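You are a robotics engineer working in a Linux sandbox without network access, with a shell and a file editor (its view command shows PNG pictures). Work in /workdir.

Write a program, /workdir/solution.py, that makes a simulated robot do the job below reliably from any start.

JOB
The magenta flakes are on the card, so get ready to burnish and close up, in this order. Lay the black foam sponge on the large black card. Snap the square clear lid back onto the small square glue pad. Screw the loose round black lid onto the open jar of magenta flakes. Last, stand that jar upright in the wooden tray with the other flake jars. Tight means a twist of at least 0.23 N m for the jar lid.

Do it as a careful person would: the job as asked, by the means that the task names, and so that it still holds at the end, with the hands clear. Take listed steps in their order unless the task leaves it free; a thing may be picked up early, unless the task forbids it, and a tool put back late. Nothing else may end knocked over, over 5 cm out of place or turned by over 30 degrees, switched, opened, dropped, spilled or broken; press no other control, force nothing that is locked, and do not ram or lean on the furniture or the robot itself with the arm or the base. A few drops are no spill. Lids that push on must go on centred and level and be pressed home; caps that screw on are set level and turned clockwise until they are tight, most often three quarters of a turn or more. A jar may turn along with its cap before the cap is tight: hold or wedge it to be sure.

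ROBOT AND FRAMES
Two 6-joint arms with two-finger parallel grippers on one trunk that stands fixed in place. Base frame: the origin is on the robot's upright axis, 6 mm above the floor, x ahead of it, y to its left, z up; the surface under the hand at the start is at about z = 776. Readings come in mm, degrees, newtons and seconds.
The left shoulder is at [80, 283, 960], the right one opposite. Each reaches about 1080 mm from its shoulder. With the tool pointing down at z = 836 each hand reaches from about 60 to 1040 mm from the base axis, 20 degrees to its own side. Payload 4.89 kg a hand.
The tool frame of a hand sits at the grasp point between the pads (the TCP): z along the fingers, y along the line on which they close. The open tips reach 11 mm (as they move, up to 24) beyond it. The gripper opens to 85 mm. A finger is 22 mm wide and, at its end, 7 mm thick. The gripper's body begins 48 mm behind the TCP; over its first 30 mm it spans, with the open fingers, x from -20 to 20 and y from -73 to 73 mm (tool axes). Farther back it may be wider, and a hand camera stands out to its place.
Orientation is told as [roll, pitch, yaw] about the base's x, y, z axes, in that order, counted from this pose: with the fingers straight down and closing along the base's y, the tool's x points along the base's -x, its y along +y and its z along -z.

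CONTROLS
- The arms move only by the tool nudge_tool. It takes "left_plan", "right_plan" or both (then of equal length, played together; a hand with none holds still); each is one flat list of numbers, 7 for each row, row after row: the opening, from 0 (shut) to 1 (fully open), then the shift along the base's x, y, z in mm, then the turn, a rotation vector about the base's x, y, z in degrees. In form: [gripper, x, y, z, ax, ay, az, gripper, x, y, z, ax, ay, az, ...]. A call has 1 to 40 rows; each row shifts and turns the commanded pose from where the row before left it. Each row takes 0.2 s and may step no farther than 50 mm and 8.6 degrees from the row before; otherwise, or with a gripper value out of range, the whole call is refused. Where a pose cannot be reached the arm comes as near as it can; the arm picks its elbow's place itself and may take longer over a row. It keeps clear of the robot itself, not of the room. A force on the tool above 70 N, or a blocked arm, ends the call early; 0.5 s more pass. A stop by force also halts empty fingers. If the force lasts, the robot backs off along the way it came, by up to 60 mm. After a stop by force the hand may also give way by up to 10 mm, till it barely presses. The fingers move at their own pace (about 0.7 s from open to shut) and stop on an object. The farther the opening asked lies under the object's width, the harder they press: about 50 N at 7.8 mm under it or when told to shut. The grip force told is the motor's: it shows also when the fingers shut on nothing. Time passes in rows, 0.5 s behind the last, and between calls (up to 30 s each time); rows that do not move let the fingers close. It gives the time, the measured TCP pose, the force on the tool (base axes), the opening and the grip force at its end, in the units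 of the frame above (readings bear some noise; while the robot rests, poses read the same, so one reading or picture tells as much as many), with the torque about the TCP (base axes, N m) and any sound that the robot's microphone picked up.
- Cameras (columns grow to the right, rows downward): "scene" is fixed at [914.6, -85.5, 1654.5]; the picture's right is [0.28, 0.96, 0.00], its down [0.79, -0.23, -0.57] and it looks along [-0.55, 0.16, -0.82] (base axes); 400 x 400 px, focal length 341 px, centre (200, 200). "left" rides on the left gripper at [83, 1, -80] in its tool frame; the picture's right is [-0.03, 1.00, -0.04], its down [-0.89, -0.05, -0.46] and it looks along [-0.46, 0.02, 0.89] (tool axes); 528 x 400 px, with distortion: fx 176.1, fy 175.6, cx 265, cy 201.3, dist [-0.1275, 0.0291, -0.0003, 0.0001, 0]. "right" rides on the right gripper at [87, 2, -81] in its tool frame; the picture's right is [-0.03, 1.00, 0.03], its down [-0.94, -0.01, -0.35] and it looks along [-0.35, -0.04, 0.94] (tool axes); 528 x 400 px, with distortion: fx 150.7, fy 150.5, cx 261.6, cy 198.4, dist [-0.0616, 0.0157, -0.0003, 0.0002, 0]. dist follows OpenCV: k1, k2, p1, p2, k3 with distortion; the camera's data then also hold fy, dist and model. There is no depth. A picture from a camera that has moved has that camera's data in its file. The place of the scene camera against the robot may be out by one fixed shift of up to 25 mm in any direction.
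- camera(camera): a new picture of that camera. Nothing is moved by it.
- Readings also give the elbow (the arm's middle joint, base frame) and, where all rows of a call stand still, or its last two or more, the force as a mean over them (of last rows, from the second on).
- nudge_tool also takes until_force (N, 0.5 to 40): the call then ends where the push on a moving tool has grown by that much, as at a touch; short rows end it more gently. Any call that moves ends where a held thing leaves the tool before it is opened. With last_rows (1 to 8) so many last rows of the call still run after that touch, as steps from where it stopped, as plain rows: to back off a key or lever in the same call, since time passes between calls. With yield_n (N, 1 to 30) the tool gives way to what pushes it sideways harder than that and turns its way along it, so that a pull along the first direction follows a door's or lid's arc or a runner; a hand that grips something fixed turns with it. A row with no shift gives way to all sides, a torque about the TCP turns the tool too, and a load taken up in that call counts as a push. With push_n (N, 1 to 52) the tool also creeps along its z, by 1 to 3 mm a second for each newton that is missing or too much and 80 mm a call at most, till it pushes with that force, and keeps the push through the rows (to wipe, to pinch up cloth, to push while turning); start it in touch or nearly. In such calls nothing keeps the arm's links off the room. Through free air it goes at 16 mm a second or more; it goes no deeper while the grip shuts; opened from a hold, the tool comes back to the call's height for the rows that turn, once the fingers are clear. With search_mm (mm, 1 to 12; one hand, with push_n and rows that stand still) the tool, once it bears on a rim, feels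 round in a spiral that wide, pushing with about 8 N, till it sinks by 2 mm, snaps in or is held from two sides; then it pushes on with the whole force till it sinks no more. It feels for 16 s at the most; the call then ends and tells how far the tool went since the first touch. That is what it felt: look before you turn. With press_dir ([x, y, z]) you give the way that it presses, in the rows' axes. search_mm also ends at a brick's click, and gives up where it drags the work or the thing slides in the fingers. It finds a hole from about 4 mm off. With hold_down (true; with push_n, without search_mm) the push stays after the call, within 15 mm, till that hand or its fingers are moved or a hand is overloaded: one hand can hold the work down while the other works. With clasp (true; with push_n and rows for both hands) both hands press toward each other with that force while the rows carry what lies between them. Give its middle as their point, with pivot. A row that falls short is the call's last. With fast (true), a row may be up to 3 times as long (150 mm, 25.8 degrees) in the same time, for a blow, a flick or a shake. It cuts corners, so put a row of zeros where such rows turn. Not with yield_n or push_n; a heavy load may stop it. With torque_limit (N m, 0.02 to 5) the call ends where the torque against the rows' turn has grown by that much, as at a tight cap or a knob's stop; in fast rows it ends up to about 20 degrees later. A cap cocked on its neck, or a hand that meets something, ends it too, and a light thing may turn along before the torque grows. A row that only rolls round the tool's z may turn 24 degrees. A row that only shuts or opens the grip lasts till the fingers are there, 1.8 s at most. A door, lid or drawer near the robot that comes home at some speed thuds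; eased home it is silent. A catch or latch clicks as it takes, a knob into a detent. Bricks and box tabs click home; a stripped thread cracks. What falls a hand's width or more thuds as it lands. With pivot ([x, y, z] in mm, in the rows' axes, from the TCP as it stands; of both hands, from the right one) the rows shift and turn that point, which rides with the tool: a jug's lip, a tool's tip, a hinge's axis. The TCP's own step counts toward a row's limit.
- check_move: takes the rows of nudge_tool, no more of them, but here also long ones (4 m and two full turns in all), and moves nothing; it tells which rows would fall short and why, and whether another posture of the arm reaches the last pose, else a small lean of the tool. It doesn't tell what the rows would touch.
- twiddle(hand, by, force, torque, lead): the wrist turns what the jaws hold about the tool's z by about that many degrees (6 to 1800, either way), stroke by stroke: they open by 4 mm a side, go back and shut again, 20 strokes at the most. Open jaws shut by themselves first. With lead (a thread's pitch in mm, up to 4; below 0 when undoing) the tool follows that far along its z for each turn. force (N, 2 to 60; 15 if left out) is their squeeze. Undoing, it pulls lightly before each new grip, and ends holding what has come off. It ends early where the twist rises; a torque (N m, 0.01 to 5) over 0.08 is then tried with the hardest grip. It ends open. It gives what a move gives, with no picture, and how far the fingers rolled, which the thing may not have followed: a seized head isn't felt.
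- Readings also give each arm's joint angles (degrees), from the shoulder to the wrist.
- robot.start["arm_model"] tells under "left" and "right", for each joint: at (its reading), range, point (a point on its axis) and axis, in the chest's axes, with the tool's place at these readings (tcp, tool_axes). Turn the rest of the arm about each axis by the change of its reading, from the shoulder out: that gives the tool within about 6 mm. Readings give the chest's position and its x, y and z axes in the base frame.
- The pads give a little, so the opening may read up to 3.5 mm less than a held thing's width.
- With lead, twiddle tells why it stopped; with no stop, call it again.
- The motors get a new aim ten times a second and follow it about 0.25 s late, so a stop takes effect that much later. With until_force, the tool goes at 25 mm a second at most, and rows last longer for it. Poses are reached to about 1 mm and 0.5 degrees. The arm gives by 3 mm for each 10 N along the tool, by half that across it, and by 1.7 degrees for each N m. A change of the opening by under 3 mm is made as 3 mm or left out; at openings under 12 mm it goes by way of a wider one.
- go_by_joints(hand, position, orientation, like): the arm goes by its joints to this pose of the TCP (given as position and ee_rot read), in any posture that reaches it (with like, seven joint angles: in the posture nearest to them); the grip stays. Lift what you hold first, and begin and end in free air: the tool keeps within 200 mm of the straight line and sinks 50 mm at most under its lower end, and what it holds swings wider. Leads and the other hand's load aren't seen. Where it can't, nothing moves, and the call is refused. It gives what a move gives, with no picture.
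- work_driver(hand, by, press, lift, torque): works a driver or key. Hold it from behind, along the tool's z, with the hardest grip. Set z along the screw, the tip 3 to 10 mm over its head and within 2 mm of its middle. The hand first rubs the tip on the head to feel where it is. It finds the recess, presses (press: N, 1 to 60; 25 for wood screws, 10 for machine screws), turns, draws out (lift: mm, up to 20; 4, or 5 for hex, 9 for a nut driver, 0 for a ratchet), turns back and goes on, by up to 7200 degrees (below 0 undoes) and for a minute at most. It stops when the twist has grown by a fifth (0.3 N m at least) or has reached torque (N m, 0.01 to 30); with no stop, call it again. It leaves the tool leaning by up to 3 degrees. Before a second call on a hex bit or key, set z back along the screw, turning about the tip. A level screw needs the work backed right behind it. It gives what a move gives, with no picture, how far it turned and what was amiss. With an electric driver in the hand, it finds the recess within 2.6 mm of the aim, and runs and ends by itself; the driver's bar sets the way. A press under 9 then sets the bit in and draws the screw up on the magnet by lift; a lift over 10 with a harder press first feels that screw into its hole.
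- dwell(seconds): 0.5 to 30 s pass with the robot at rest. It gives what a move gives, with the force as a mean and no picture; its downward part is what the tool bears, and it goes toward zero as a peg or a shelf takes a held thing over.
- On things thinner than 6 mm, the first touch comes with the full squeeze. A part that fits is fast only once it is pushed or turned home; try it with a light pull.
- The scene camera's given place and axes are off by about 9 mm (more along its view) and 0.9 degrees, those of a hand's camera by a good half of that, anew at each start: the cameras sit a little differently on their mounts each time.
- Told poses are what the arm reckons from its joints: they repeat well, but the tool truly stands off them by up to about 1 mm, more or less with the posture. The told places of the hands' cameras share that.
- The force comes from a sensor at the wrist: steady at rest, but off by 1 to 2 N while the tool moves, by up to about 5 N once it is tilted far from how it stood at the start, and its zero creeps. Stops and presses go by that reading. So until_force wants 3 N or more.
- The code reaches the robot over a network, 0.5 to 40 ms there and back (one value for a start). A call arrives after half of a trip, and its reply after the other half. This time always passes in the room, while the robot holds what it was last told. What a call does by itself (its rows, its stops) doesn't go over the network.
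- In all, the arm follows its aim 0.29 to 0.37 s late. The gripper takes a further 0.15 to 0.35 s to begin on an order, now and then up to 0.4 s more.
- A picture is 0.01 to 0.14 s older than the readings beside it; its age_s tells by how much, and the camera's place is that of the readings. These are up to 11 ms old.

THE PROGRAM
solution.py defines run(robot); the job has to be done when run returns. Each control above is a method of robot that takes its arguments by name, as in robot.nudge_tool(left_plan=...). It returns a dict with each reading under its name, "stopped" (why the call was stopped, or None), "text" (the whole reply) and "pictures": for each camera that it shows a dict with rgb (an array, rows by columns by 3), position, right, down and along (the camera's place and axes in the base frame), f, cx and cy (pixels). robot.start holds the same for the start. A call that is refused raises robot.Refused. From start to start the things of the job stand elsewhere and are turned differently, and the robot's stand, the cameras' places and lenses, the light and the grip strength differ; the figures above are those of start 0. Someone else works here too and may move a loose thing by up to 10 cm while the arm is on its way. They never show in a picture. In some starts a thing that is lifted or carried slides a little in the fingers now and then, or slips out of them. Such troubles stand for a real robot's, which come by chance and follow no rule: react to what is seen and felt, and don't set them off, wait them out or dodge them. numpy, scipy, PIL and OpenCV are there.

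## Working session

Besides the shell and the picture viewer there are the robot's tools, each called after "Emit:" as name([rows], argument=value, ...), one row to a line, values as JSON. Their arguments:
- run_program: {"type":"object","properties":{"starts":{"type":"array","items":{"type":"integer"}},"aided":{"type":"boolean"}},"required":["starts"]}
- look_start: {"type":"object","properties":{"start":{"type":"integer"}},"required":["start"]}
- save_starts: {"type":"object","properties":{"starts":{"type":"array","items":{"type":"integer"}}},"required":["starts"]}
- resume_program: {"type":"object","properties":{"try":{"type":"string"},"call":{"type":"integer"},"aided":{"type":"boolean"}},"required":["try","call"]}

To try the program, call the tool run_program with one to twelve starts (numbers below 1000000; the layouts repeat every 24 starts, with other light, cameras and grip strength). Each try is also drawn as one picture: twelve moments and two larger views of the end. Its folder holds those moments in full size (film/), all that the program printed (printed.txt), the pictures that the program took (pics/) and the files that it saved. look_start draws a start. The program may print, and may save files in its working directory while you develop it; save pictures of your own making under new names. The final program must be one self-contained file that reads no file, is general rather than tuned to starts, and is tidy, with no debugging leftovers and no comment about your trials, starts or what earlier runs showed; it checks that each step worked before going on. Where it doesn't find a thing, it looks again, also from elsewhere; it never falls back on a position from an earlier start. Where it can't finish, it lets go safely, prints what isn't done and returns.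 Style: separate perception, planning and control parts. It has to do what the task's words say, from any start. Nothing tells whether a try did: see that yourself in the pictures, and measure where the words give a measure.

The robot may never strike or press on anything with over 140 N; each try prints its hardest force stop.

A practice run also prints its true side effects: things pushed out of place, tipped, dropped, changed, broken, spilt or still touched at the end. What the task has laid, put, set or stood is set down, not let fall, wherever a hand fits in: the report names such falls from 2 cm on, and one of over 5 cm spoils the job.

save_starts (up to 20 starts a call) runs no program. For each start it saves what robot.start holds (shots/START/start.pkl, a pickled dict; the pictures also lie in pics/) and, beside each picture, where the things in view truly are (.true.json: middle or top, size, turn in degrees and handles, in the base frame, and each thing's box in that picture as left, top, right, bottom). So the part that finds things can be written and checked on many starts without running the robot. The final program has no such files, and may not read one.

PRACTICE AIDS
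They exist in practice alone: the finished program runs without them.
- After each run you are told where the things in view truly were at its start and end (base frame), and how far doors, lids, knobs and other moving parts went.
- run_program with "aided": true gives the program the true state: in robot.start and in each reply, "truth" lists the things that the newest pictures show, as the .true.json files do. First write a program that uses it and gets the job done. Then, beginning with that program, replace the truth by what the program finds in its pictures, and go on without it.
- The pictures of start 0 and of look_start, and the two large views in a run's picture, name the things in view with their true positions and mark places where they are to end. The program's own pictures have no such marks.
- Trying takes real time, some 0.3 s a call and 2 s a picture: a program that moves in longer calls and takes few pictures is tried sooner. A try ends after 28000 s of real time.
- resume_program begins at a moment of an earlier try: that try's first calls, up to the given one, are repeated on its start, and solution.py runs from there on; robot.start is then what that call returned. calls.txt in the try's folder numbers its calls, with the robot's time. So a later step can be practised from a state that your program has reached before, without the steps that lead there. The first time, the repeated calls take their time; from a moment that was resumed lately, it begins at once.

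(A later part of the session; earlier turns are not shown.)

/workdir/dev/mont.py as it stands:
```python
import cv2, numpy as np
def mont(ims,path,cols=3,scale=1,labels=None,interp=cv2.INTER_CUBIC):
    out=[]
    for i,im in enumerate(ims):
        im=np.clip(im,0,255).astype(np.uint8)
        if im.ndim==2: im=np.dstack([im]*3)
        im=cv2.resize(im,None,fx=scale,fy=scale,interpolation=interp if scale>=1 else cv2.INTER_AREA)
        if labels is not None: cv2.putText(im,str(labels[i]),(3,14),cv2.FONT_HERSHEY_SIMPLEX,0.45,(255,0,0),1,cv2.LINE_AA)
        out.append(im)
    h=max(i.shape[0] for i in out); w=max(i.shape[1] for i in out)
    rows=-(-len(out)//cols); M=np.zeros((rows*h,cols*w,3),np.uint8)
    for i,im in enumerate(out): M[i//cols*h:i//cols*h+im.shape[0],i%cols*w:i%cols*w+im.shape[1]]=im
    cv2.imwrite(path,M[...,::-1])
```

```bash
cd /workdir && cat src/50_job.py
```

```text
# ======================================================================================
# The job
# ======================================================================================

TRIES = 6
CLEAR_HEIGHT = 75.0
LOOK_HEIGHTS = {SPONGE: 120.0, TRAY: 160.0}
SPONGE_FOOT = 4.0
PAD_LID_FOOT, PAD_LID_TOP = 7.0, 18.7
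JAR_LID_FOOT_LOOSE, JAR_LID_FOOT_SHUT = 20.0, 18.0
TRAY_FLOOR = 4.0
TIGHT = 0.42


class Worker:
    """The two arms at the bench: moving about, looking, gripping and setting down."""

    def __init__(self, robot):
        self.link = Link(robot)
        self.left, self.right = self.arms = Arm(self.link, "left"), Arm(self.link, "right")
        self.bench = Bench()
        self.survey_views = []

    # ---- Moving about -----------------------------------------------------------------

    def route(self, start, goal):
        """Up, across and down."""
        far = distance(start.position, goal.position) > 250
        level = max(goal.z, self.bench.table + (140 if far else CLEAR_HEIGHT))
        return [start.at(max(start.z, level)), goal.at(level), goal]

    def travel(self, arm, goal, within=2.0):
        for pose in self.route(arm.pose, goal):
            arm.move(pose, within=within if pose is goal else 2.0)

    def rise(self, arm):
        arm.move(arm.pose.at(max(arm.pose.z, self.bench.table + CLEAR_HEIGHT)), STEADY)

    def rest(self, arm):
        self.travel(arm, arm.reach.rest_pose())

    def make_way_for(self, arm):
        self.rest(self.right if arm is self.left else self.left)

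    def touch(self, arm, pose, height):
        """Come down slowly from this height over the table. Returns the height of what the fingertips meet."""
        self.travel(arm, pose.at(self.bench.table + height).by_tips(arm.opening), within=0.5)
        if not arm.feel(-(height + 25) * UP):
            raise Trouble("the fingers met nothing")
        return arm.lowest - self.bench.table

    # ---- Looking ----------------------------------------------------------------------

    def views_from(self, arm, poses):
        self.rise(arm)
        arm.open_to(FULL_OPENING)
        views = []
        for pose in poses:
            self.travel(arm, pose)
            views.append(arm.look())
        return views

    def survey(self):
        """Look over the whole bench from above, and find the card on it."""
        self.survey_views = []
        for arm in self.arms:
            self.make_way_for(arm)
            views = self.views_from(arm, arm.reach.survey_poses())
            arm.sample_view, arm.camera.white = views[0], white_level(views, self.bench.table)
            self.survey_views += views
        self.note_from_survey(CARD)

    def note_from_survey(self, kind):
        found = self.candidates(self.survey_views, kind, BENCH_CENTRE, BENCH_HALF)
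        if found:
            self.bench.note(found[0])

    def candidates(self, views, kind, centre, half):
        """Places that are worth a closer look: in reach, and not taken up by other things."""
        if kind.clear:
            found = faint_spots(views, centre, half, self.bench.table, count=8)
        else:
            found = search(views, kind, centre, half, self.bench.table, count=8)
        others = self.bench.others(kind, TRAY if kind is SHUT_JAR else kind)
        return [thing for thing in found
                if thing.score > 0.45 and any(arm.reach.covers(thing.place) for arm in self.arms)
                and all(other.gap(thing.place) > min(kind.width / 3, 12) for other in others)][:4]

    def get_bearings(self):
        """Feel the table's height, calibrate the hands' cameras on the mat and map the bench."""
        bench = self.bench
        self.survey()
        if CARD not in bench.things:
            raise Trouble("the black card is not in sight")
        heights = [self.calibrate_camera(arm) for arm in reversed(self.arms)]
        bench.table = float(np.mean(heights)) - CARD.height
        for kind in (CARD, TRAY, JAR_LID, OPEN_JAR, GLUE_PAD, SPONGE, PAD_LID):
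            self.note_from_survey(kind)
        bench.bare, bench.clutter = map_surface(self.survey_views, BENCH_CENTRE, BENCH_HALF, bench.table,
                                                bench.things.values())

    def calibrate_camera(self, arm):
        """Touch the card, and look at that place from several sides. Returns the card's level."""
        place = arm.reach.calibration_place(self.bench.things[CARD])
        self.make_way_for(arm)
        arm.open_to(20)
        level = self.bench.table + self.touch(arm, Pose(at_height(place, 0), arm.reach.heading(place)), 45)
        arm.camera.mount = np.zeros(6)
        views = self.views_from(arm, arm.reach.calibration_poses(place, level))
        if calibrate(arm.camera, views, place, level) < 0.35:
            raise Trouble(f"the {arm.name} camera's views of the mat do not agree")
        return level

    def views_down_on(self, arm, thing, turns, height):
        """Look down on a place at several yaws, all swung round as far as the arm needs. Empty if out of reach."""
        self.make_way_for(arm)
        table = self.bench.table
        for swing in (0, 30, -30, 60, -60):
            yaws = arm.reach.outward(thing.place) + swing * arm.reach.side + np.array(turns)
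            poses = [arm.reach.within(look_down_pose(arm.sample_view, thing, table, yaw, table + height))
                     for yaw in (yaws if arm.pose.yaw < yaws.mean() else yaws[::-1])]
            if arm.can_follow(self.route(arm.pose, poses[0]) + poses[1:]):
                return self.views_from(arm, poses)
        return []

    def guesses(self, arm, kind):
        """Where a thing may be: where it last was, then near there, then anywhere on the bench."""
        last = self.bench.things.pop(kind, None)
        if last:
            yield last
            views = self.views_down_on(arm, last, (-120, 0, 120), 160)
            yield from self.candidates(views, kind, last.place, 170)[:2] if views else []
        self.survey()
        yield from self.candidates(self.survey_views, kind, BENCH_CENTRE, BENCH_HALF)

    def locate(self, arm, kind):
        """Measure a thing from straight above at two opposite yaws, so that the camera's errors cancel."""
        for guess in self.guesses(arm, kind):
            for _ in range(3):
                views = self.views_down_on(arm, guess, (-90, 90), LOOK_HEIGHTS.get(kind, CLEAR_HEIGHT))
                found = views and search(views, kind, guess.place, 35, self.bench.table, count=1)
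                if not found or found[0].score < 0.6 * kind.sure:
                    break
                centred, guess = distance(found[0].place, guess.place) < 13, found[0]
                if centred and guess.score < kind.sure:
                    break
                if centred:
                    self.bench.note(fit(views, guess, self.bench.table))
                    return self.bench.things[kind], views
        raise Trouble(f"the {kind.name} is not to be found")

    def look_ahead(self, arm, goal):
        """With a load in the hand, take one more look at the place where it is to go."""
        table = self.bench.table
        pose = look_down_pose(arm.sample_view, Thing(SHUT_JAR, goal.position[:2]), table, goal.yaw,
                              table + CARRY_HEIGHT + arm.load.drop)
        self.carry(arm, replace(arm.reach.within(pose), lean=goal.lean))
        return [arm.look()]

    def confirm(self, arm, thing):
        views = self.look_ahead(arm, Pose(at_height(thing.place, 0), arm.reach.heading(thing.place)))
        if not is_in_place(views, thing, self.bench.table):
            raise Trouble(f"the {thing.kind.name} has been moved")

    # ---- Gripping, carrying and setting down ------------------------------------------

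    def grip_pose(self, arm, thing):
        yaws = arm.reach.yaws(thing.place, thing.yaw, 15 if thing.kind.round else thing.kind.period)
        for yaw in roomiest_first(yaws, thing.place, thing.size[1] + 14,
                                  lambda fingers: self.bench.room(fingers, thing.kind)):
            pose = Pose(at_height(thing.place, self.bench.table + 20), yaw)
            if arm.can_follow(self.route(arm.pose, pose)):
                return pose
        raise Trouble(f"the {thing.kind.name} is out of reach")

    def pick(self, arm, thing, pose, tip_height, squeeze_by=FULL_OPENING):
        """Feel for the surface beside a thing, then grip it with the fingertips so far above that."""
        width = thing.size[1]
        arm.open_to(width + 14)
        surface = self.touch(arm, pose, CARRY_HEIGHT)
        if abs(surface - 1.5) > 5:
            raise Trouble(f"the fingers did not come down beside the {thing.kind.name}")
        arm.move(pose.at(self.bench.table + surface + tip_height).by_tips(width), within=0.5)
        arm.open_to(width - squeeze_by)
        if abs(arm.opening - width) > 1.6:
            raise Trouble(f"the fingers do not lie flat on the {thing.kind.name}")
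        arm.take(thing.kind, self.bench.table + surface)

    def carry(self, arm, goal):
        """Carry what is held, low over the bench, to above the goal."""
        level = self.bench.carry_level(arm.tips, goal.position) + arm.load.drop
        arm.move(arm.pose.at(level), STEADY)
        arm.move(goal.by_tips(arm.opening).at(level), STEADY, within=0.5)

    def lower_load(self, arm):
        """Lower what is held until it touches. Returns how far its foot then is over the table."""
        if not arm.feel((self.bench.table - 8 - min(arm.foot, arm.lowest)) * UP):
            raise Trouble(f"the {arm.load.kind.name} found nothing to stand on")
        return arm.foot - self.bench.table

    def release(self, arm, gap=10.0):
        """Note where the held thing now is, open the fingers and draw them straight up."""
        if arm.load:
            self.bench.note(Thing(arm.load.kind, arm.tips[:2], arm.pose.yaw))
        arm.let_go(gap)
        self.rise(arm)

    def put_aside(self, arm):
        """Bring what is held down on the bare table. Returns how far its foot then is over the table."""
        place = self.bench.free_place(arm.tips, arm.load.kind)
        self.carry(arm, replace(arm.load.grip, position=at_height(place, 0)))
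        return self.lower_load(arm)


class Job(Worker):
    """The left hand does the sponge and the jar; the right hand does the glue pad and steadies the jar."""

    def __init__(self, robot):
        super().__init__(robot)
        self.pad_covered = self.jar_covered = self.jar_tight = False

    def run(self):
        steps = [("look over the bench", self.get_bearings),
                 ("lay the sponge on the card", self.lay_sponge),
                 ("snap the clear lid onto the glue pad", self.snap_pad_lid),
                 ("screw the black lid onto the jar", self.screw_jar_lid),
                 ("stand the jar in the tray", self.stand_jar_in_tray)]
        while steps and self.attempt(*steps[0]):
            steps.pop(0)
        for arm in self.arms:
            with suppress(Trouble):
                self.rest(arm)
        print("Not done: " + "; ".join(title for title, _ in steps) if steps else "The job is done.")

    def attempt(self, title, step):
        for _ in range(TRIES):
            try:
                step()
                print(f"Done: {title}.")
                return True
            except Trouble as trouble:
                print(f"Trouble while trying to {title}: {trouble}.")
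                self.free_hands()
        return False

    def free_hands(self):
        """Set down whatever a hand still holds, open both and lift them."""
        with suppress(Trouble):
            if np.linalg.norm(self.right.pose.lean) > 50:
                self.withdraw_holder()
        for arm in self.arms:
            with suppress(Trouble):
                if arm.holds() and arm.load.kind is SPONGE:
                    self.lower_sponge_on_card()
                elif arm.holds() and arm.load.kind is SHUT_JAR:
                    self.put_jar_aside()
                elif arm.holds():
                    self.put_aside(arm)
            with suppress(Trouble):
                self.release(arm, gap=25 if arm.opening < 20 else 10)

    # ---- The sponge -------------------------------------------------------------------

    def lay_sponge(self):
        arm, table = self.left, self.bench.table
        sponge, views = self.locate(arm, SPONGE)
        if lies_on_card(views, sponge, table):
            return
        self.pick_sponge(sponge)
        self.lower_sponge_on_card()
        self.release(arm, gap=25)
        sponge, views = self.locate(arm, SPONGE)
        if not lies_on_card(views, sponge, table):
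            self.survey()
            raise Trouble("the sponge is not on the card")

    def pick_sponge(self, sponge):
        """Go down round the sponge as far as its pocket allows, and pinch it lightly."""
        arm = self.left
        yaw = arm.reach.yaws(sponge.place, sponge.yaw, SPONGE.period)[0]
        arm.open_to(34)
        if self.touch(arm, arm.reach.leaned(Pose(at_height(sponge.place, 0), yaw)), 45) > SPONGE.height - 4:
            raise Trouble("the fingers did not come down beside the sponge")
        arm.move(arm.pose.shifted(1.5 * UP), within=0.5)
        arm.open_to(9)
        if arm.squeeze < 0.7:
            raise Trouble("the fingers missed the sponge")
        arm.take(SPONGE, min(self.bench.table + SPONGE_FOOT, arm.lowest - 1.5))

    def lower_sponge_on_card(self):
        arm = self.left
        self.carry(arm, replace(arm.pose, position=at_height(self.bench.things[CARD].place, 0)))
        arm.feel((self.bench.table + CARD.height + 1 - arm.foot) * UP, force=3.0, pace=4.0)

    # ---- The glue pad -----------------------------------------------------------------

    def snap_pad_lid(self):
        pad, _ = self.locate(self.right, GLUE_PAD)
        if not self.pad_covered:
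            self.cover_pad(pad)
        self.press_lid_home(pad)

    def cover_pad(self, pad):
        arm = self.right
        lid, _ = self.locate(arm, PAD_LID)
        self.pick(arm, lid, self.grip_pose(arm, lid), tip_height=3.0, squeeze_by=5.0)
        self.confirm(arm, pad)
        self.carry(arm, self.grip_pose(arm, pad))
        if not -3 < self.lower_load(arm) - PAD_LID_FOOT < 5:
            raise Trouble("the lid did not slip over the pad")
        self.pad_covered = True
        self.release(arm)
        del self.bench.things[PAD_LID]

    def press_lid_home(self, pad):
        """Press on the lid's middle with shut fingers until it snaps; if it does not, take it off again."""
        arm = self.right
        pose = self.grip_pose(arm, pad)
        arm.open_to(0)
        top = self.touch(arm, pose, CARRY_HEIGHT)
        if top < PAD_LID_FOOT:
            raise Trouble("the glue pad has been moved")
        for force in (30, 42, 52):
            if -2.2 < top - PAD_LID_TOP < 5 and "snap" not in self.link.heard:
                arm.press(force)
        arm.ease_off()
        self.rise(arm)
        if "snap" not in self.link.heard:
            if top > PAD_LID_TOP - 2.2:
                self.pick(arm, Thing(PAD_LID, pad.place), pose, tip_height=top - 9, squeeze_by=5.0)
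                arm.take(PAD_LID, arm.lowest - 3)
            self.pad_covered = False
            raise Trouble("the lid did not snap on")

    # ---- The jar ----------------------------------------------------------------------

    def screw_jar_lid(self):
        if self.jar_tight:
            return
        if self.jar_covered:
            jar, _ = self.locate(self.left, SHUT_JAR)
            self.pick(self.left, jar, self.grip_pose(self.left, jar), tip_height=JAR_LID_FOOT_SHUT + 2)
        else:
            self.cover_jar()
        self.tighten()
        self.put_jar_aside()

    def cover_jar(self):
        """Set the lid on the standing jar and run it down its thread."""
        arm, bench = self.left, self.bench
        jar, _ = self.locate(arm, OPEN_JAR)
        lid, _ = self.locate(arm, JAR_LID)
        self.pick(arm, lid, self.grip_pose(arm, lid), tip_height=2.0)
        self.confirm(arm, jar)
        wound_back = Pose(at_height(jar.place, 0), arm.reach.heading(jar.place) + 110)
        self.carry(arm, wound_back)
        if not -2 < self.lower_load(arm) - JAR_LID_FOOT_LOOSE < 4:
            raise Trouble("the lid did not settle on the jar's neck")
        del bench.things[OPEN_JAR], bench.things[JAR_LID]
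        bench.note(Thing(SHUT_JAR, jar.place))
        self.jar_covered = True
        arm.take(SHUT_JAR, bench.table)
        self.run_down(220)
        arm.regrip(wound_back.at(arm.pose.z))
        self.run_down(150)
        arm.take(SHUT_JAR, bench.table)

    def run_down(self, angle):
        """Turn the lid clockwise; the push keeps the jar from turning along."""
        arm = self.left
        arm.press(25)
        arm.go(arm.pose.rolled(-angle), turn_pace=20, push_n=25, torque_limit=0.25)
        arm.ease_off()

    def tighten(self):
        """Hold the jar with the other hand and turn the lid until the twist is well over what is asked."""
        arm, holder = self.left, self.right
        place = self.bench.free_place((480, 0), SHUT_JAR)
        on_lid, on_jar = twist_poses(place, self.bench.table)
        self.carry(arm, Pose(at_height(place, 0), on_lid.yaw))
        upright = arm.pose
        holder.open_to(62)
        holder.move(on_jar.shifted(60 * UP - 130 * on_jar.axes[:, 2]))
        arm.move(on_lid, STEADY, within=0.8)
        holder.move(on_jar.shifted(-55 * on_jar.axes[:, 2]), within=0.8)
        if holder.feel(55 * on_jar.axes[:, 2], force=6.0, pace=5.0):
            raise Trouble("the other hand ran against the jar")
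        slack = arm.twist
        holder.open_to(0)
        if not 0.8 < holder.opening / arm.load.width < 0.96:
            raise Trouble("the other hand did not get hold of the jar under its lid")
        print(f"The jar's lid is turned to {self.turn_tight(slack):.2f} N m.")
        self.jar_tight = True
        self.withdraw_holder()
        arm.move(replace(upright, yaw=arm.pose.yaw), STEADY)

    def turn_tight(self, slack):
        """Turn in steps that are short once the lid resists. Returns the twist that was reached."""
        arm = self.left
        start, angle, step = arm.pose, 0.0, 1.0
        for _ in range(80):
            angle += step
            arm.go(start.rolled(-angle))
            twist = arm.twist - slack
            if twist > TIGHT:
                return twist
            step = 1.5 if twist > 0.12 else min(2 * step, 10)
            if angle > 90:
                arm.regrip(start)
                angle, step = 0.0, 1.0
        raise Trouble("the lid does not get tight")

    def withdraw_holder(self):
        holder = self.right
        holder.open_to(62)
        holder.move(holder.pose.shifted(-60 * holder.pose.axes[:, 2]), STEADY)
        holder.move(holder.pose.shifted(60 * UP - 70 * holder.pose.axes[:, 2]))
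        holder.move(holder.reach.rest_pose())

    def put_jar_aside(self):
        """Stand the jar on the table; if the lid comes all the way down, the jar has not come along."""
        arm = self.left
        if self.put_aside(arm) < -JAR_LID_FOOT_SHUT / 2:
            self.jar_covered = self.jar_tight = False
            self.bench.note(replace(self.bench.things.pop(SHUT_JAR), kind=OPEN_JAR))
            arm.take(JAR_LID, self.bench.table)
        self.release(arm)

    def stand_jar_in_tray(self):
        arm, table = self.left, self.bench.table
        tray, views = self.locate(arm, TRAY)
        if holds_shut_jar(views, tray, table):
            return
        goal, room = tray_pose(arm.reach, tray, tray_contents(views, tray, table), table)
        if room < SHUT_JAR.radius:
            raise Trouble("there is no room in the tray")
        jar, _ = self.locate(arm, SHUT_JAR)
        self.pick(arm, jar, replace(goal, position=at_height(jar.place, 0)), tip_height=JAR_LID_FOOT_SHUT + 3)
        if not is_bare_wood(self.look_ahead(arm, goal), goal.position[:2], table):
            raise Trouble("the place in the tray is no longer free")
        self.carry(arm, goal)
        if self.lower_load(arm) > TRAY_FLOOR + 7:
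            raise Trouble("the jar met something on its way into the tray")
        self.release(arm)
        tray, views = self.locate(arm, TRAY)
        if not holds_shut_jar(views, tray, table):
            raise Trouble("the jar is not seen in the tray")


def run(robot):
    Job(robot).run()
```

```bash
cd /workdir && cat dev/hook.py dev/data.py; ls dev runs
```

```text
# ---------------- DEV HOOK ----------------
import pickle, traceback, builtins, time as _time
np.set_printoptions(precision=1, suppress=True, linewidth=200)
_LOG=[]; _JOB=[None]; _OUT=[]
_NAMES={'black card':'large black card','wooden tray':'wooden jar tray','sponge':'burnishing sponge','glue pad':'mini stamp pad','clear lid':'pad lid','black lid':'jar lid','open jar':'magenta flake jar','shut jar':'magenta flake jar'}
def _t(): return _JOB[0].link.reading['time']
def _p(*a): _OUT.append('%6.1f '%_t()+' '.join(map(str,a)))
def print(*a):
    _p('>>>',*a)
    if not a[0].startswith('Done'): builtins.print('%.0f'%_t(),*a)
def _truth(name,near):
    T=[t for t in _JOB[0].link.reading.get('truth',[]) if t['name']==_NAMES.get(name,'magenta flake jar')]
    if not T: return ''
    t=min(T,key=lambda t:distance(t.get('centre',t.get('top')),near))
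    return 'TRUE %s y%s t%s %s'%(t.get('centre',t.get('top')),t.get('yaw'),t.get('tilt'),t.get('foot_top_z',''))
def _f(x):
    if isinstance(x,Thing): return '<%s %s y%.1f s%.3f q%.2f>'%(x.kind.name,x.place,x.yaw,x.scale,x.score)
    if isinstance(x,(Kind,Arm)): return x.name
    if isinstance(x,View): return 'v'
    if isinstance(x,Pose): return 'P(%s %.1f %s)'%(x.position,x.yaw,x.lean[:2])
    if isinstance(x,(list,tuple)): return '['+','.join(_f(i) for i in x)+']' if not(x and isinstance(x[0],View)) else 'V%d'%len(x)
    if isinstance(x,float): return '%.2f'%x
    if isinstance(x,(Job,Reach)): return ''
    if isinstance(x,np.ndarray) and x.size>6: return 'A%d'%len(x)
    return str(x)[:110]
def _wrap(owner,name,extra=None):
    f=getattr(owner,name) if owner else globals()[name]
    def g(*a,**k):
        r=f(*a,**k); _p(name,' '.join(_f(i) for i in a),'->',_f(r),extra(r,*a) if extra else ''); return r
    if owner: setattr(owner,name,g)
    else: globals()[name]=g
_look=Arm.look
def _look2(self):
    v=_look(self); w=copy(v); w.rgb=v.rgb.astype(np.uint8)
    _LOG.append(dict(arm=self.name,t=_t(),view={k:(x if k not in('camera','pose') else dict(x.__dict__)) for k,x in w.__dict__.items()},truth=self.link.reading.get('truth'),by=[f.name for f in traceback.extract_stack()[-7:-1]])); return v
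Arm.look=_look2
def _st(r,a,*_): return '| %s F%s tw%.2f w%.1f sq%.1f %s'%(_f(a.pose),a._read('contact_force'),a.twist,a.opening,a.squeeze,a.link.reading.get('heard',''))
_play=Arm._play
def _play2(self,rows,**o):
    try: r=_play(self,rows,**o)
    except Trouble: _p('LOST',self.link.reading['stopped'],_st(0,self),_truth(self.load.kind.name,self.pose.position) if self.load else ''); raise
    if o or r or self.load or self.link.reading.get('heard'): _p('  play',self.name,len(rows),o,(r or '')[:200 if not o else 18],_st(r,self),_truth(self.load.kind.name,self.pose.position) if self.load else '')
    return r
Arm._play=_play2
_move=Arm.move
def _move2(self,goal,*a,**k):
    try: return _move(self,goal,*a,**k)
    except Trouble: _p('MOVE FAIL',self.name,_f(goal),_st(0,self),self.link.reading[self.name+'_joint angles']); raise
Arm.move=_move2
_call=Link.call
def _call2(self,c,**k):
    r=_call(self,c,**k)
    if c=='check_move' and 'every row' not in r['text']: _p('CHECK',r['text'][:200])
    return r
Link.call=_call2
_wrap(Worker,'locate',lambda r,*a:_truth(r[0].kind.name,r[0].place))
_wrap(Arm,'take',lambda r,a,*_:_st(r,a)+' '+_truth(a.load.kind.name,a.pose.position))
for _n in('lower_load','touch','candidates'): _wrap(Worker,_n)
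for _n in('lies_on_card','calibrate','is_in_place','is_bare_wood','holds_shut_jar','tray_pose'): _wrap(None,_n)
_search=search
def search(*a,**k):
    r=_search(*a,**k)
    if k.get('count')==1: _p('search',_f(a[0]),a[2],'->',_f(r))
    return r
def _main(job): job.run()
def run(robot):
    job=_JOB[0]=Job(robot); t0=_time.time()
    try: _main(job)
    finally:
        b=job.bench
        _p('table %.1f'%b.table,'pictures',len(_LOG),'real %.0f'%(_time.time()-t0))
        open('debug.txt','w').write('\n'.join(_OUT)+'\n')
        pickle.dump(dict(log=_LOG,table=b.table,bare=b.bare,clutter=b.clutter,cams={a.name:a.camera.__dict__ for a in job.arms}),open('log.pkl','wb'))
import sys,glob,pickle,os,time
sys.path.insert(0,'/workdir/dev')
from mont import mont
import numpy as np
np.set_printoptions(precision=2,suppress=True,linewidth=170)
src=''.join(open(f).read() for f in sorted(glob.glob('/workdir/src/*.py')))
open('/workdir/dev/sol.py','w').write(src)
from sol import *
import sol
RUNS={int(d.split('start')[1]):d for d in sorted(glob.glob('/workdir/runs/009_*')+glob.glob('/workdir/runs/010_*'))}
def load(s): return pickle.load(open(RUNS[s]+'/log.pkl','rb'))
def truth(L,upto=None):
    T={}
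    z=[t for e in L for t in e['truth'] if t['name']=='mini stamp pad'][0]['foot_top_z'][0]
    for i,e in enumerate(L):
        for t in e['truth']:
            n=t['name']
            if n=='wooden jar tray': t=dict(t,centre=t.get('top',t.get('centre'))); n='tray'
            if 'centre' not in t: continue
            if n=='jar lid' and t['foot_top_z'][0]>z+8: continue
            if upto is None or i<=upto or n not in T: T[n]=t
    T['z']=z
    return T
CAL=pickle.load(open('/workdir/dev/cal.pkl','rb'))
NAMES={'large black card':CARD,'tray':TRAY,'burnishing sponge':SPONGE,'mini stamp pad':GLUE_PAD,'pad lid':PAD_LID,'jar lid':JAR_LID,'magenta flake jar':OPEN_JAR}
def prep(s):
    L=load(s)
    for e in L: e['truth']=e['state']['truth']
    z=truth(L)['z']; cams={h:Camera(np.array(CAL[s,h][0])) for h in('left','right')}
    for e in L:
        h=e['cam']; st=e['state']
        if h!='scene':
            turn=Rotation.from_euler('xyz',st[h+'_ee_rot'],degrees=True).as_matrix()
            sw=np.cross(UP,turn[:,2]); si=np.linalg.norm(sw)+1e-12; lean=sw/si*np.degrees(np.arctan2(si,turn[2,2]))
            e['view']=View(e['pic'],cams[h],Pose(np.array(st[h+'_position']),bearing(turned(lean,-1)@turn[:,0]),lean),st[h+'_width'])
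    for h in cams: cams[h].white=white_level([e['view'] for e in L if e['cam']==h and e['tag']=='survey'],z)
    return L,z
def prep2(d):
    D=pickle.load(open('/workdir/runs/%s/log.pkl'%d,'rb')); cams={h:Camera(**c) for h,c in D['cams'].items()}
    for e in D['log']:
        v=View.__new__(View); v.__dict__.update(e['view']); v.rgb=v.rgb.astype(np.float32); v.camera=cams[e['arm']]; v.pose=Pose(**v.pose); e['view']=v
        e['truth']=e['truth'] or []
    return D['log'],D['table'],D
def topimg(V,c,half,z,step): return blend(V,c,half,z,step,lambda c:c)[0]*200
dev:
base.py
build.sh
cal.pkl
data.py
exp0.py
exp1.py
hook.py
mont.py
sol.py
src_v0
src_v1
t_a.py
t_b.py
t_c.py
t_cal.py
t_cams.py
t_f.py
t_g.py
t_h.py
t_i.py
t_l.py
t_m.py
t_moves.py
t_s.py
t_v.py

runs:
002_start19
003_start19
004_start19
005_start19
006_start19
007_start19
008_start19
009_start0
009_start2
009_start5
009_start8
010_start10
010_start13
010_start14
010_start16
010_start17
010_start3
010_start4
010_start7
012_start0
012_start5
012_start7
012_start8
013_start8
014_start8
015_start8
016_start0
017_start0
018_start0
018_start1
018_start15
018_start16
018_start2
018_start3
018_start4
018_start6
019_start4
020_start15
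```

```bash
cd /workdir && cp -r src dev/src_v2 && cat dev/exp1.py; cut -c1-230 runs/019_start4/debug.txt | head -40; echo ------; cut -c1-230 runs/020_start15/debug.txt | head -40
```

```text
np.set_printoptions(precision=1, suppress=True, linewidth=200)
def run(robot):
    L=Link(robot); a=Arm(L,'left'); a.asked_opening=0
    def st(tag):
        T=[t for t in L.reading.get('truth',[]) if 'centre' in t and distance(t['centre'],a.pose.position)<30]
        print(tag,'%.1f'%L.reading['time'],a.pose.position,a._read('contact_force'),L.reading['stopped'],L.reading.get('heard',''),[(t['name'][-3:],t['centre'],t['tilt']) for t in T])
    for i in range(2):
        st('start'); a._play([],push_n=10,search_mm=4); st('search')
        print([l for l in L.reading['text'].split('\n') if not l.startswith(('left_','right_','chest','time'))])
------cut: runs/019_start4/debug.txt: No such file or directory
cut: runs/020_start15/debug.txt: No such file or directory
```

```bash
cd /workdir && cut -c1-215 runs/018_start3/debug.txt | grep -v "^ *[0-9.]* search" | sed -n 18,150p
```

```text
 147.0   play left 36 {'until_force': 4.0} stopped in row 17  | P([774.4 223.  825. ] -57.0 [0.2 0.2]) F[0.  0.  1.9] tw-0.01 w33.6 sq0.4  
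 147.0 touch  left P([773.5 223.1   0. ] -57.0 [-0. -0.]) 45 -> 19.14 
 152.1 take left sponge 785.98 -> None | P([774.2 223.  826.9] -57.0 [0.3 0.2]) F[ 0.  -0.1  0.3] tw-0.01 w9.1 sq1.5  TRUE [774.0, 223.0, 798.0] yNone tNone 
 153.6   play left 2 {}  | P([774.2 223.1 861.8] -57.0 [0.3 0.2]) F[ 0.3 -0.1  0.1] tw-0.02 w9.1 sq2.2  TRUE [774.0, 223.0, 833.0] yNone tNone 
 158.1   play left 17 {}  | P([622.7 -63.9 861. ] -57.0 [0.3 0.2]) F[0.1 0.1 0.3] tw-0.01 w9.1 sq2.0  TRUE [622.0, -64.0, 832.0] yNone tNone 
 159.4   play left 1 {}  | P([623.8 -64.4 862.3] -57.0 [0.3 0.2]) F[-0.2  0.  -0.6] tw-0.01 w9.1 sq2.1  TRUE [623.0, -64.0, 833.0] yNone tNone 
 162.3   play left 9 {'until_force': 3.0}  | P([623.7 -65.1 827.1] -57.0 [0.3 0.2]) F[0.1 0.8 0. ] tw0.01 w9.1 sq2.0  TRUE [623.0, -65.0, 798.0] yNone tNone 
 177.6 locate  left sponge -> [<sponge [623.3 -64.8] y-57.6 s1.064 q0.84>,V2] TRUE [623.0, -65.0, 798.0] yNone tNone 
 177.6 lies_on_card V2 <sponge [623.3 -64.8] y-57.6 s1.064 q0.84> 781.98 -> True 
 177.6 >>> Done: lay the sponge on the card.
 193.7 locate  right glue pad -> [<glue pad [ 357.1 -140.3] y30.3 s1.001 q0.90>,V2] TRUE [357.0, -140.0, 790.0] y-60.0 t0 [783.0, 798.0]
 220.2 candidates  V3 clear lid [900. 496.] 170 -> [<clear lid [744. 522.] y0.0 s1.000 q0.91>,<clear lid [800. 464.] y0.0 s1.000 q0.86>] 
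 282.3 candidates  V16 black card [640.00,0.00] 530.00 -> [] 
 282.3 candidates  V16 clear lid [640.00,0.00] 530.00 -> [<clear lid [ 372. -304.] y0.0 s1.000 q2.10>,<clear lid [1058.  172.] y0.0 s1.000 q1.72>,<clear lid [634. 496.] y0.0 s1.000 q1.65>,<clear lid [392. 158.] y0.0
 293.8 locate  right clear lid -> [<clear lid [ 376.9 -311.1] y43.0 s1.010 q0.64>,V2] TRUE [377.0, -311.0, 789.0] y-47.0 t0 [783.0, 795.0]
 308.6   play right 33 {'until_force': 4.0} stopped in row 23  | P([ 377.2 -310.8  803.6] -47.2 [0. 0.]) F[ 0.1 -0.7  1.4] tw0.00 w49.2 sq0.0  
 308.6 touch  right P([ 376.9 -311.1  802. ] -47.0 [0. 0.]) 39.00 -> 0.07 
 313.4 take right clear lid 782.05 -> None | P([ 376.4 -310.4  808.7] -47.2 [0.2 0.4]) F[-0.4 -0.6  0.2] tw-0.03 w35.3 sq29.5  TRUE [377.0, -311.0, 789.0] y-47.0 t0 [783.0, 795.0]
 314.9   play right 2 {}  | P([ 376.4 -310.8  847.8] -47.2 [0.2 0.4]) F[-0.4 -0.7 -0.3] tw-0.03 w35.3 sq29.2  TRUE [377.0, -311.0, 828.0] y-47.0 t0 [822.0, 834.0]
 318.2   play right 11 {}  | P([ 432.5 -109.9  847.6] 24.1 [0.1 0. ]) F[-0.3 -1.1  0.3] tw-0.02 w35.3 sq29.6  TRUE [433.0, -110.0, 828.0] y24.0 t0 [821.0, 834.0]
 319.5   play right 1 {}  | P([ 433.1 -111.9  847.5] 24.1 [0.1 0. ]) F[-0.5 -0.7  0.6] tw-0.01 w35.3 sq29.4  TRUE [434.0, -112.0, 827.0] y24.0 t0 [821.0, 834.0]
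 319.5 is_in_place V1 <glue pad [ 357.1 -140.3] y30.3 s1.001 q0.90> 781.98 -> True 
 321.7   play right 5 {}  | P([ 356.4 -140.3  847.7] 30.2 [-0.2 -0. ]) F[ 0.1 -0.5  0.3] tw-0.01 w35.3 sq29.2  TRUE [357.0, -140.0, 828.0] y30.0 t0 [821.0, 834.0]
 323.0   play right 1 {}  | P([ 357.1 -140.7  847.8] 30.2 [ 0.2 -0.2]) F[-0.2 -0.6  0.3] tw-0.01 w35.3 sq30.0  TRUE [358.0, -140.0, 828.0] y30.0 t1 [821.0, 834.0]
 326.9   play right 24 {'until_force': 4.0} stopped in row 17  | P([ 357.5 -140.   818. ] 30.2 [ 0.2 -0.2]) F[ 0.  -0.6  1.3] tw-0.01 w35.3 sq29.8  TRUE [358.0, -140.0, 798.0] y30.0 t1 [791.0, 804.0]
 326.9 lower_load  right -> 9.37 
 337.3   play right 33 {'until_force': 4.0} stopped in row 13  | P([ 357.1 -140.2  825.9] 30.4 [-0.1  0.3]) F[-0.4 -0.6  1.5] tw-0.01 w0.0 sq50.9  
 337.3 touch  right P([ 357.1 -140.3  802. ] 30.3 [0. 0.]) 39.00 -> 19.03 
 338.6   play right 1 {'push_n': 30}  | P([ 357.3 -140.2  824.1] 30.4 [-0.1  0.2]) F[-5.7 -3.7 25.6] tw-0.01 w0.0 sq50.4 snap 
 342.2 >>> Done: snap the clear lid onto the glue pad.
 358.0 locate  left open jar -> [<open jar [318.    5.6] y4.7 s0.965 q0.97>,V2] TRUE [318.0, 5.0, 796.0] y-76.0 t0 [783.0, 810.0]
 366.4 locate  left black lid -> [<black lid [377.  -62.7] y4.6 s0.988 q0.97>,V2] TRUE [377.0, -63.0, 788.0] y-93.0 t0 [783.0, 794.0]
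 378.8   play left 33 {'until_force': 4.0} stopped in row 23  | P([376.3 -63.4 802.2] -40.5 [-0.1 -0.2]) F[ 0.3 -0.2  1.1] tw-0.01 w55.9 sq0.2  
 378.8 touch  left P([377.  -62.7 802. ] -40.4 [0. 0.]) 39.00 -> -0.01 
 382.5 take left black lid 781.97 -> None | P([377.  -62.5 806.9] -40.5 [-0.2  0.1]) F[ 0.6  0.  -0.1] tw-0.01 w41.5 sq59.1  TRUE [377.0, -63.0, 788.0] y-93.0 t0 [783.0, 794.0]
 384.0   play left 2 {}  | P([377.1 -62.5 845.9] -40.5 [-0.1 -0. ]) F[ 0.3 -0.1 -0.1] tw-0.02 w41.5 sq58.9  TRUE [377.0, -63.0, 827.0] y-93.0 t0 [822.0, 833.0]
 385.3   play left 1 {}  | P([379.2 -49.3 845.9] -42.0 [-0.1 -0. ]) F[ 0.1 -0.7  0.1] tw-0.01 w41.5 sq59.5  TRUE [379.0, -50.0, 827.0] y-94.0 t0 [822.0, 833.0]
 386.6   play left 1 {}  | P([378.  -48.9 845.6] -42.0 [-0.1 -0. ]) F[-0.1 -0.9  0.3] tw-0.01 w41.5 sq58.8  TRUE [378.0, -49.0, 827.0] y-94.0 t0 [822.0, 833.0]
 386.6 is_in_place V1 <open jar [318.    5.6] y4.7 s0.965 q0.97> 781.98 -> True 
 390.6   play left 14 {}  | P([317.9   5.7 845.7] 67.6 [-0.4  0.2]) F[ 0.4 -0.3  0.6] tw-0.02 w41.3 sq56.2  TRUE [318.0, 5.0, 833.0] y12.0 t0 [827.0, 839.0]
 391.9   play left 1 {}  | P([317.9   5.6 845.7] 68.1 [0.1 0.1]) F[ 0.7 -0.6 -0.1] tw-0.01 w41.3 sq57.2  TRUE [318.0, 5.0, 833.0] y13.0 t1 [827.0, 839.0]
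 395.4   play left 24 {'until_force': 4.0} stopped in row 15  | P([317.6   5.7 821.1] 68.1 [0.  0.1]) F[ 0.2 -0.6  1.1] tw-0.01 w41.3 sq56.7  TRUE [317.0, 5.0, 808.0] y13.0 t1 [803.0, 814.0]
 395.4 lower_load  left -> 14.19 
 395.4 >>> Trouble while trying to screw the black lid onto the jar: the lid did not settle on the jar's neck.
 396.9   play left 2 {}  | P([317.7   6.2 846.4] 68.1 [0.1 0.1]) F[ 0.  -0.7 -0.5] tw-0.02 w41.3 sq57.1  TRUE [318.0, 6.0, 833.0] y13.0 t1 [827.0, 839.0]
 400.9   play left 14 {}  | P([386.8  31.3 845.6] -40.5 [-0.1  0.2]) F[-0.1 -0.2  0. ] tw0.00 w41.3 sq56.8  TRUE [387.0, 31.0, 833.0] y-96.0 t1 [827.0, 839.0]
 402.1   play left 1 {}  | P([385.9  30.7 846.3] -40.5 [-0.2 -0.2]) F[-0.1 -0.1  0.1] tw-0.01 w41.3 sq57.3  TRUE [386.0, 31.0, 833.0] y-96.0 t1 [827.0, 839.0]
 405.6   play left 24 {'until_force': 4.0} stopped in row 15  | P([385.8  30.6 821.3] -40.5 [-0.2 -0.2]) F[0.2 0.  1. ] tw-0.01 w41.3 sq57.0  TRUE [386.0, 30.0, 808.0] y-96.0 t1 [802.0, 814.0]
 405.6 lower_load  left -> 14.39 
 434.1 candidates  V3 open jar [318.    5.6] 170 -> [<open jar [371.  -56.4] y0.0 s1.000 q0.85>] 
 442.9 locate  left open jar -> [<open jar [377.3 -60.6] y7.8 s0.805 q0.83>,V2] TRUE [386.0, 30.0, 796.0] y175.0 t0 [783.0, 810.0]
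 451.2 locate  left black lid -> [<black lid [386.4  30.3] y-0.0 s1.153 q0.87>,V2] TRUE [386.0, 30.0, 808.0] y-96.0 t0 [803.0, 814.0]
 463.4   play left 33 {'until_force': 4.0} stopped in row 23  | P([386.2  30.  800.7] -30.0 [0.  0.1]) F[-0.6 -0.5  0.7] tw-0.02 w62.4 sq0.5  
 463.4 touch  left P([386.4  30.3 802. ] -30.0 [0. 0.]) 39.00 -> 0.06 
 467.7 >>> Trouble while trying to screw the black lid onto the jar: the fingers do not lie flat on the black lid.
 482.6 locate  left open jar -> [<open jar [378.  -61.6] y14.8 s0.805 q0.83>,V2] TRUE [386.0, 30.0, 796.0] y175.0 t0 [783.0, 810.0]
 490.9 locate  left black lid -> [<black lid [386.2  30.3] y-2.6 s1.153 q0.87>,V2] TRUE [386.0, 30.0, 808.0] y-96.0 t0 [803.0, 814.0]
 502.2   play left 33 {'until_force': 4.0} stopped in row 23  | P([385.8  30.4 800.7] -32.4 [0. 0.]) F[ 0.6 -0.9  1. ] tw-0.01 w62.4 sq0.1  
 502.2 touch  left P([386.2  30.3 802. ] -32.6 [0. 0.]) 39.00 -> 0.08 
 507.2 >>> Trouble while trying to screw the black lid onto the jar: the fingers do not lie flat on the black lid.
 522.3 locate  left open jar -> [<open jar [378.4 -61.6] y11.7 s0.806 q0.83>,V2] TRUE [386.0, 30.0, 796.0] y175.0 t0 [783.0, 810.0]
 530.6 locate  left black lid -> [<black lid [386.   30.1] y-2.2 s1.152 q0.87>,V2] TRUE [386.0, 30.0, 808.0] y-96.0 t0 [803.0, 814.0]
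 543.1   play left 33 {'until_force': 4.0} stopped in row 23  | P([386.4  29.9 800.7] -32.6 [0. 0.]) F[-0.7 -0.1  0.8] tw0.00 w61.9 sq0.1  
 543.1 touch  left P([386.   30.1 802. ] -32.2 [0. 0.]) 39.00 -> -0.05 
 546.8 >>> Trouble while trying to screw the black lid onto the jar: the fingers do not lie flat on the black lid.
 561.6 locate  left open jar -> [<open jar [378.4 -61.5] y10.7 s0.809 q0.83>,V2] TRUE [386.0, 30.0, 796.0] y175.0 t0 [783.0, 810.0]
 570.0 locate  left black lid -> [<black lid [386.4  30.3] y-5.3 s1.151 q0.87>,V2] TRUE [386.0, 30.0, 808.0] y-96.0 t0 [803.0, 814.0]
 582.6   play left 33 {'until_force': 4.0} stopped in row 23  | P([387.   29.9 800.7] -35.4 [0. 0.]) F[ 0.2 -0.7  1.1] tw0.00 w61.9 sq0.2  
 582.6 touch  left P([386.4  30.3 802. ] -35.3 [0. 0.]) 39.00 -> -0.05 
 587.6 >>> Trouble while trying to screw the black lid onto the jar: the fingers do not lie flat on the black lid.
 602.4 locate  left open jar -> [<open jar [378.4 -61.4] y12.7 s0.804 q0.82>,V2] TRUE [386.0, 30.0, 796.0] y175.0 t0 [783.0, 810.0]
 610.8 locate  left black lid -> [<black lid [385.9  30.3] y-2.6 s1.150 q0.87>,V2] TRUE [386.0, 30.0, 808.0] y-96.0 t0 [803.0, 814.0]
 623.2   play left 33 {'until_force': 4.0} stopped in row 23  | P([385.9  29.3 800.4] -32.6 [-0.1 -0.2]) F[0.4 0.3 0.1] tw-0.01 w62.9 sq0.1  
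 623.2 touch  left P([385.9  30.3 802. ] -32.6 [0. 0.]) 39.00 -> -0.12 
 628.2 >>> Trouble while trying to screw the black lid onto the jar: the fingers do not lie flat on the black lid.
 637.9 >>> Not done: screw the black lid onto the jar; stand the jar in the tray
 637.9 table 782.0 pictures 88 real 726
```

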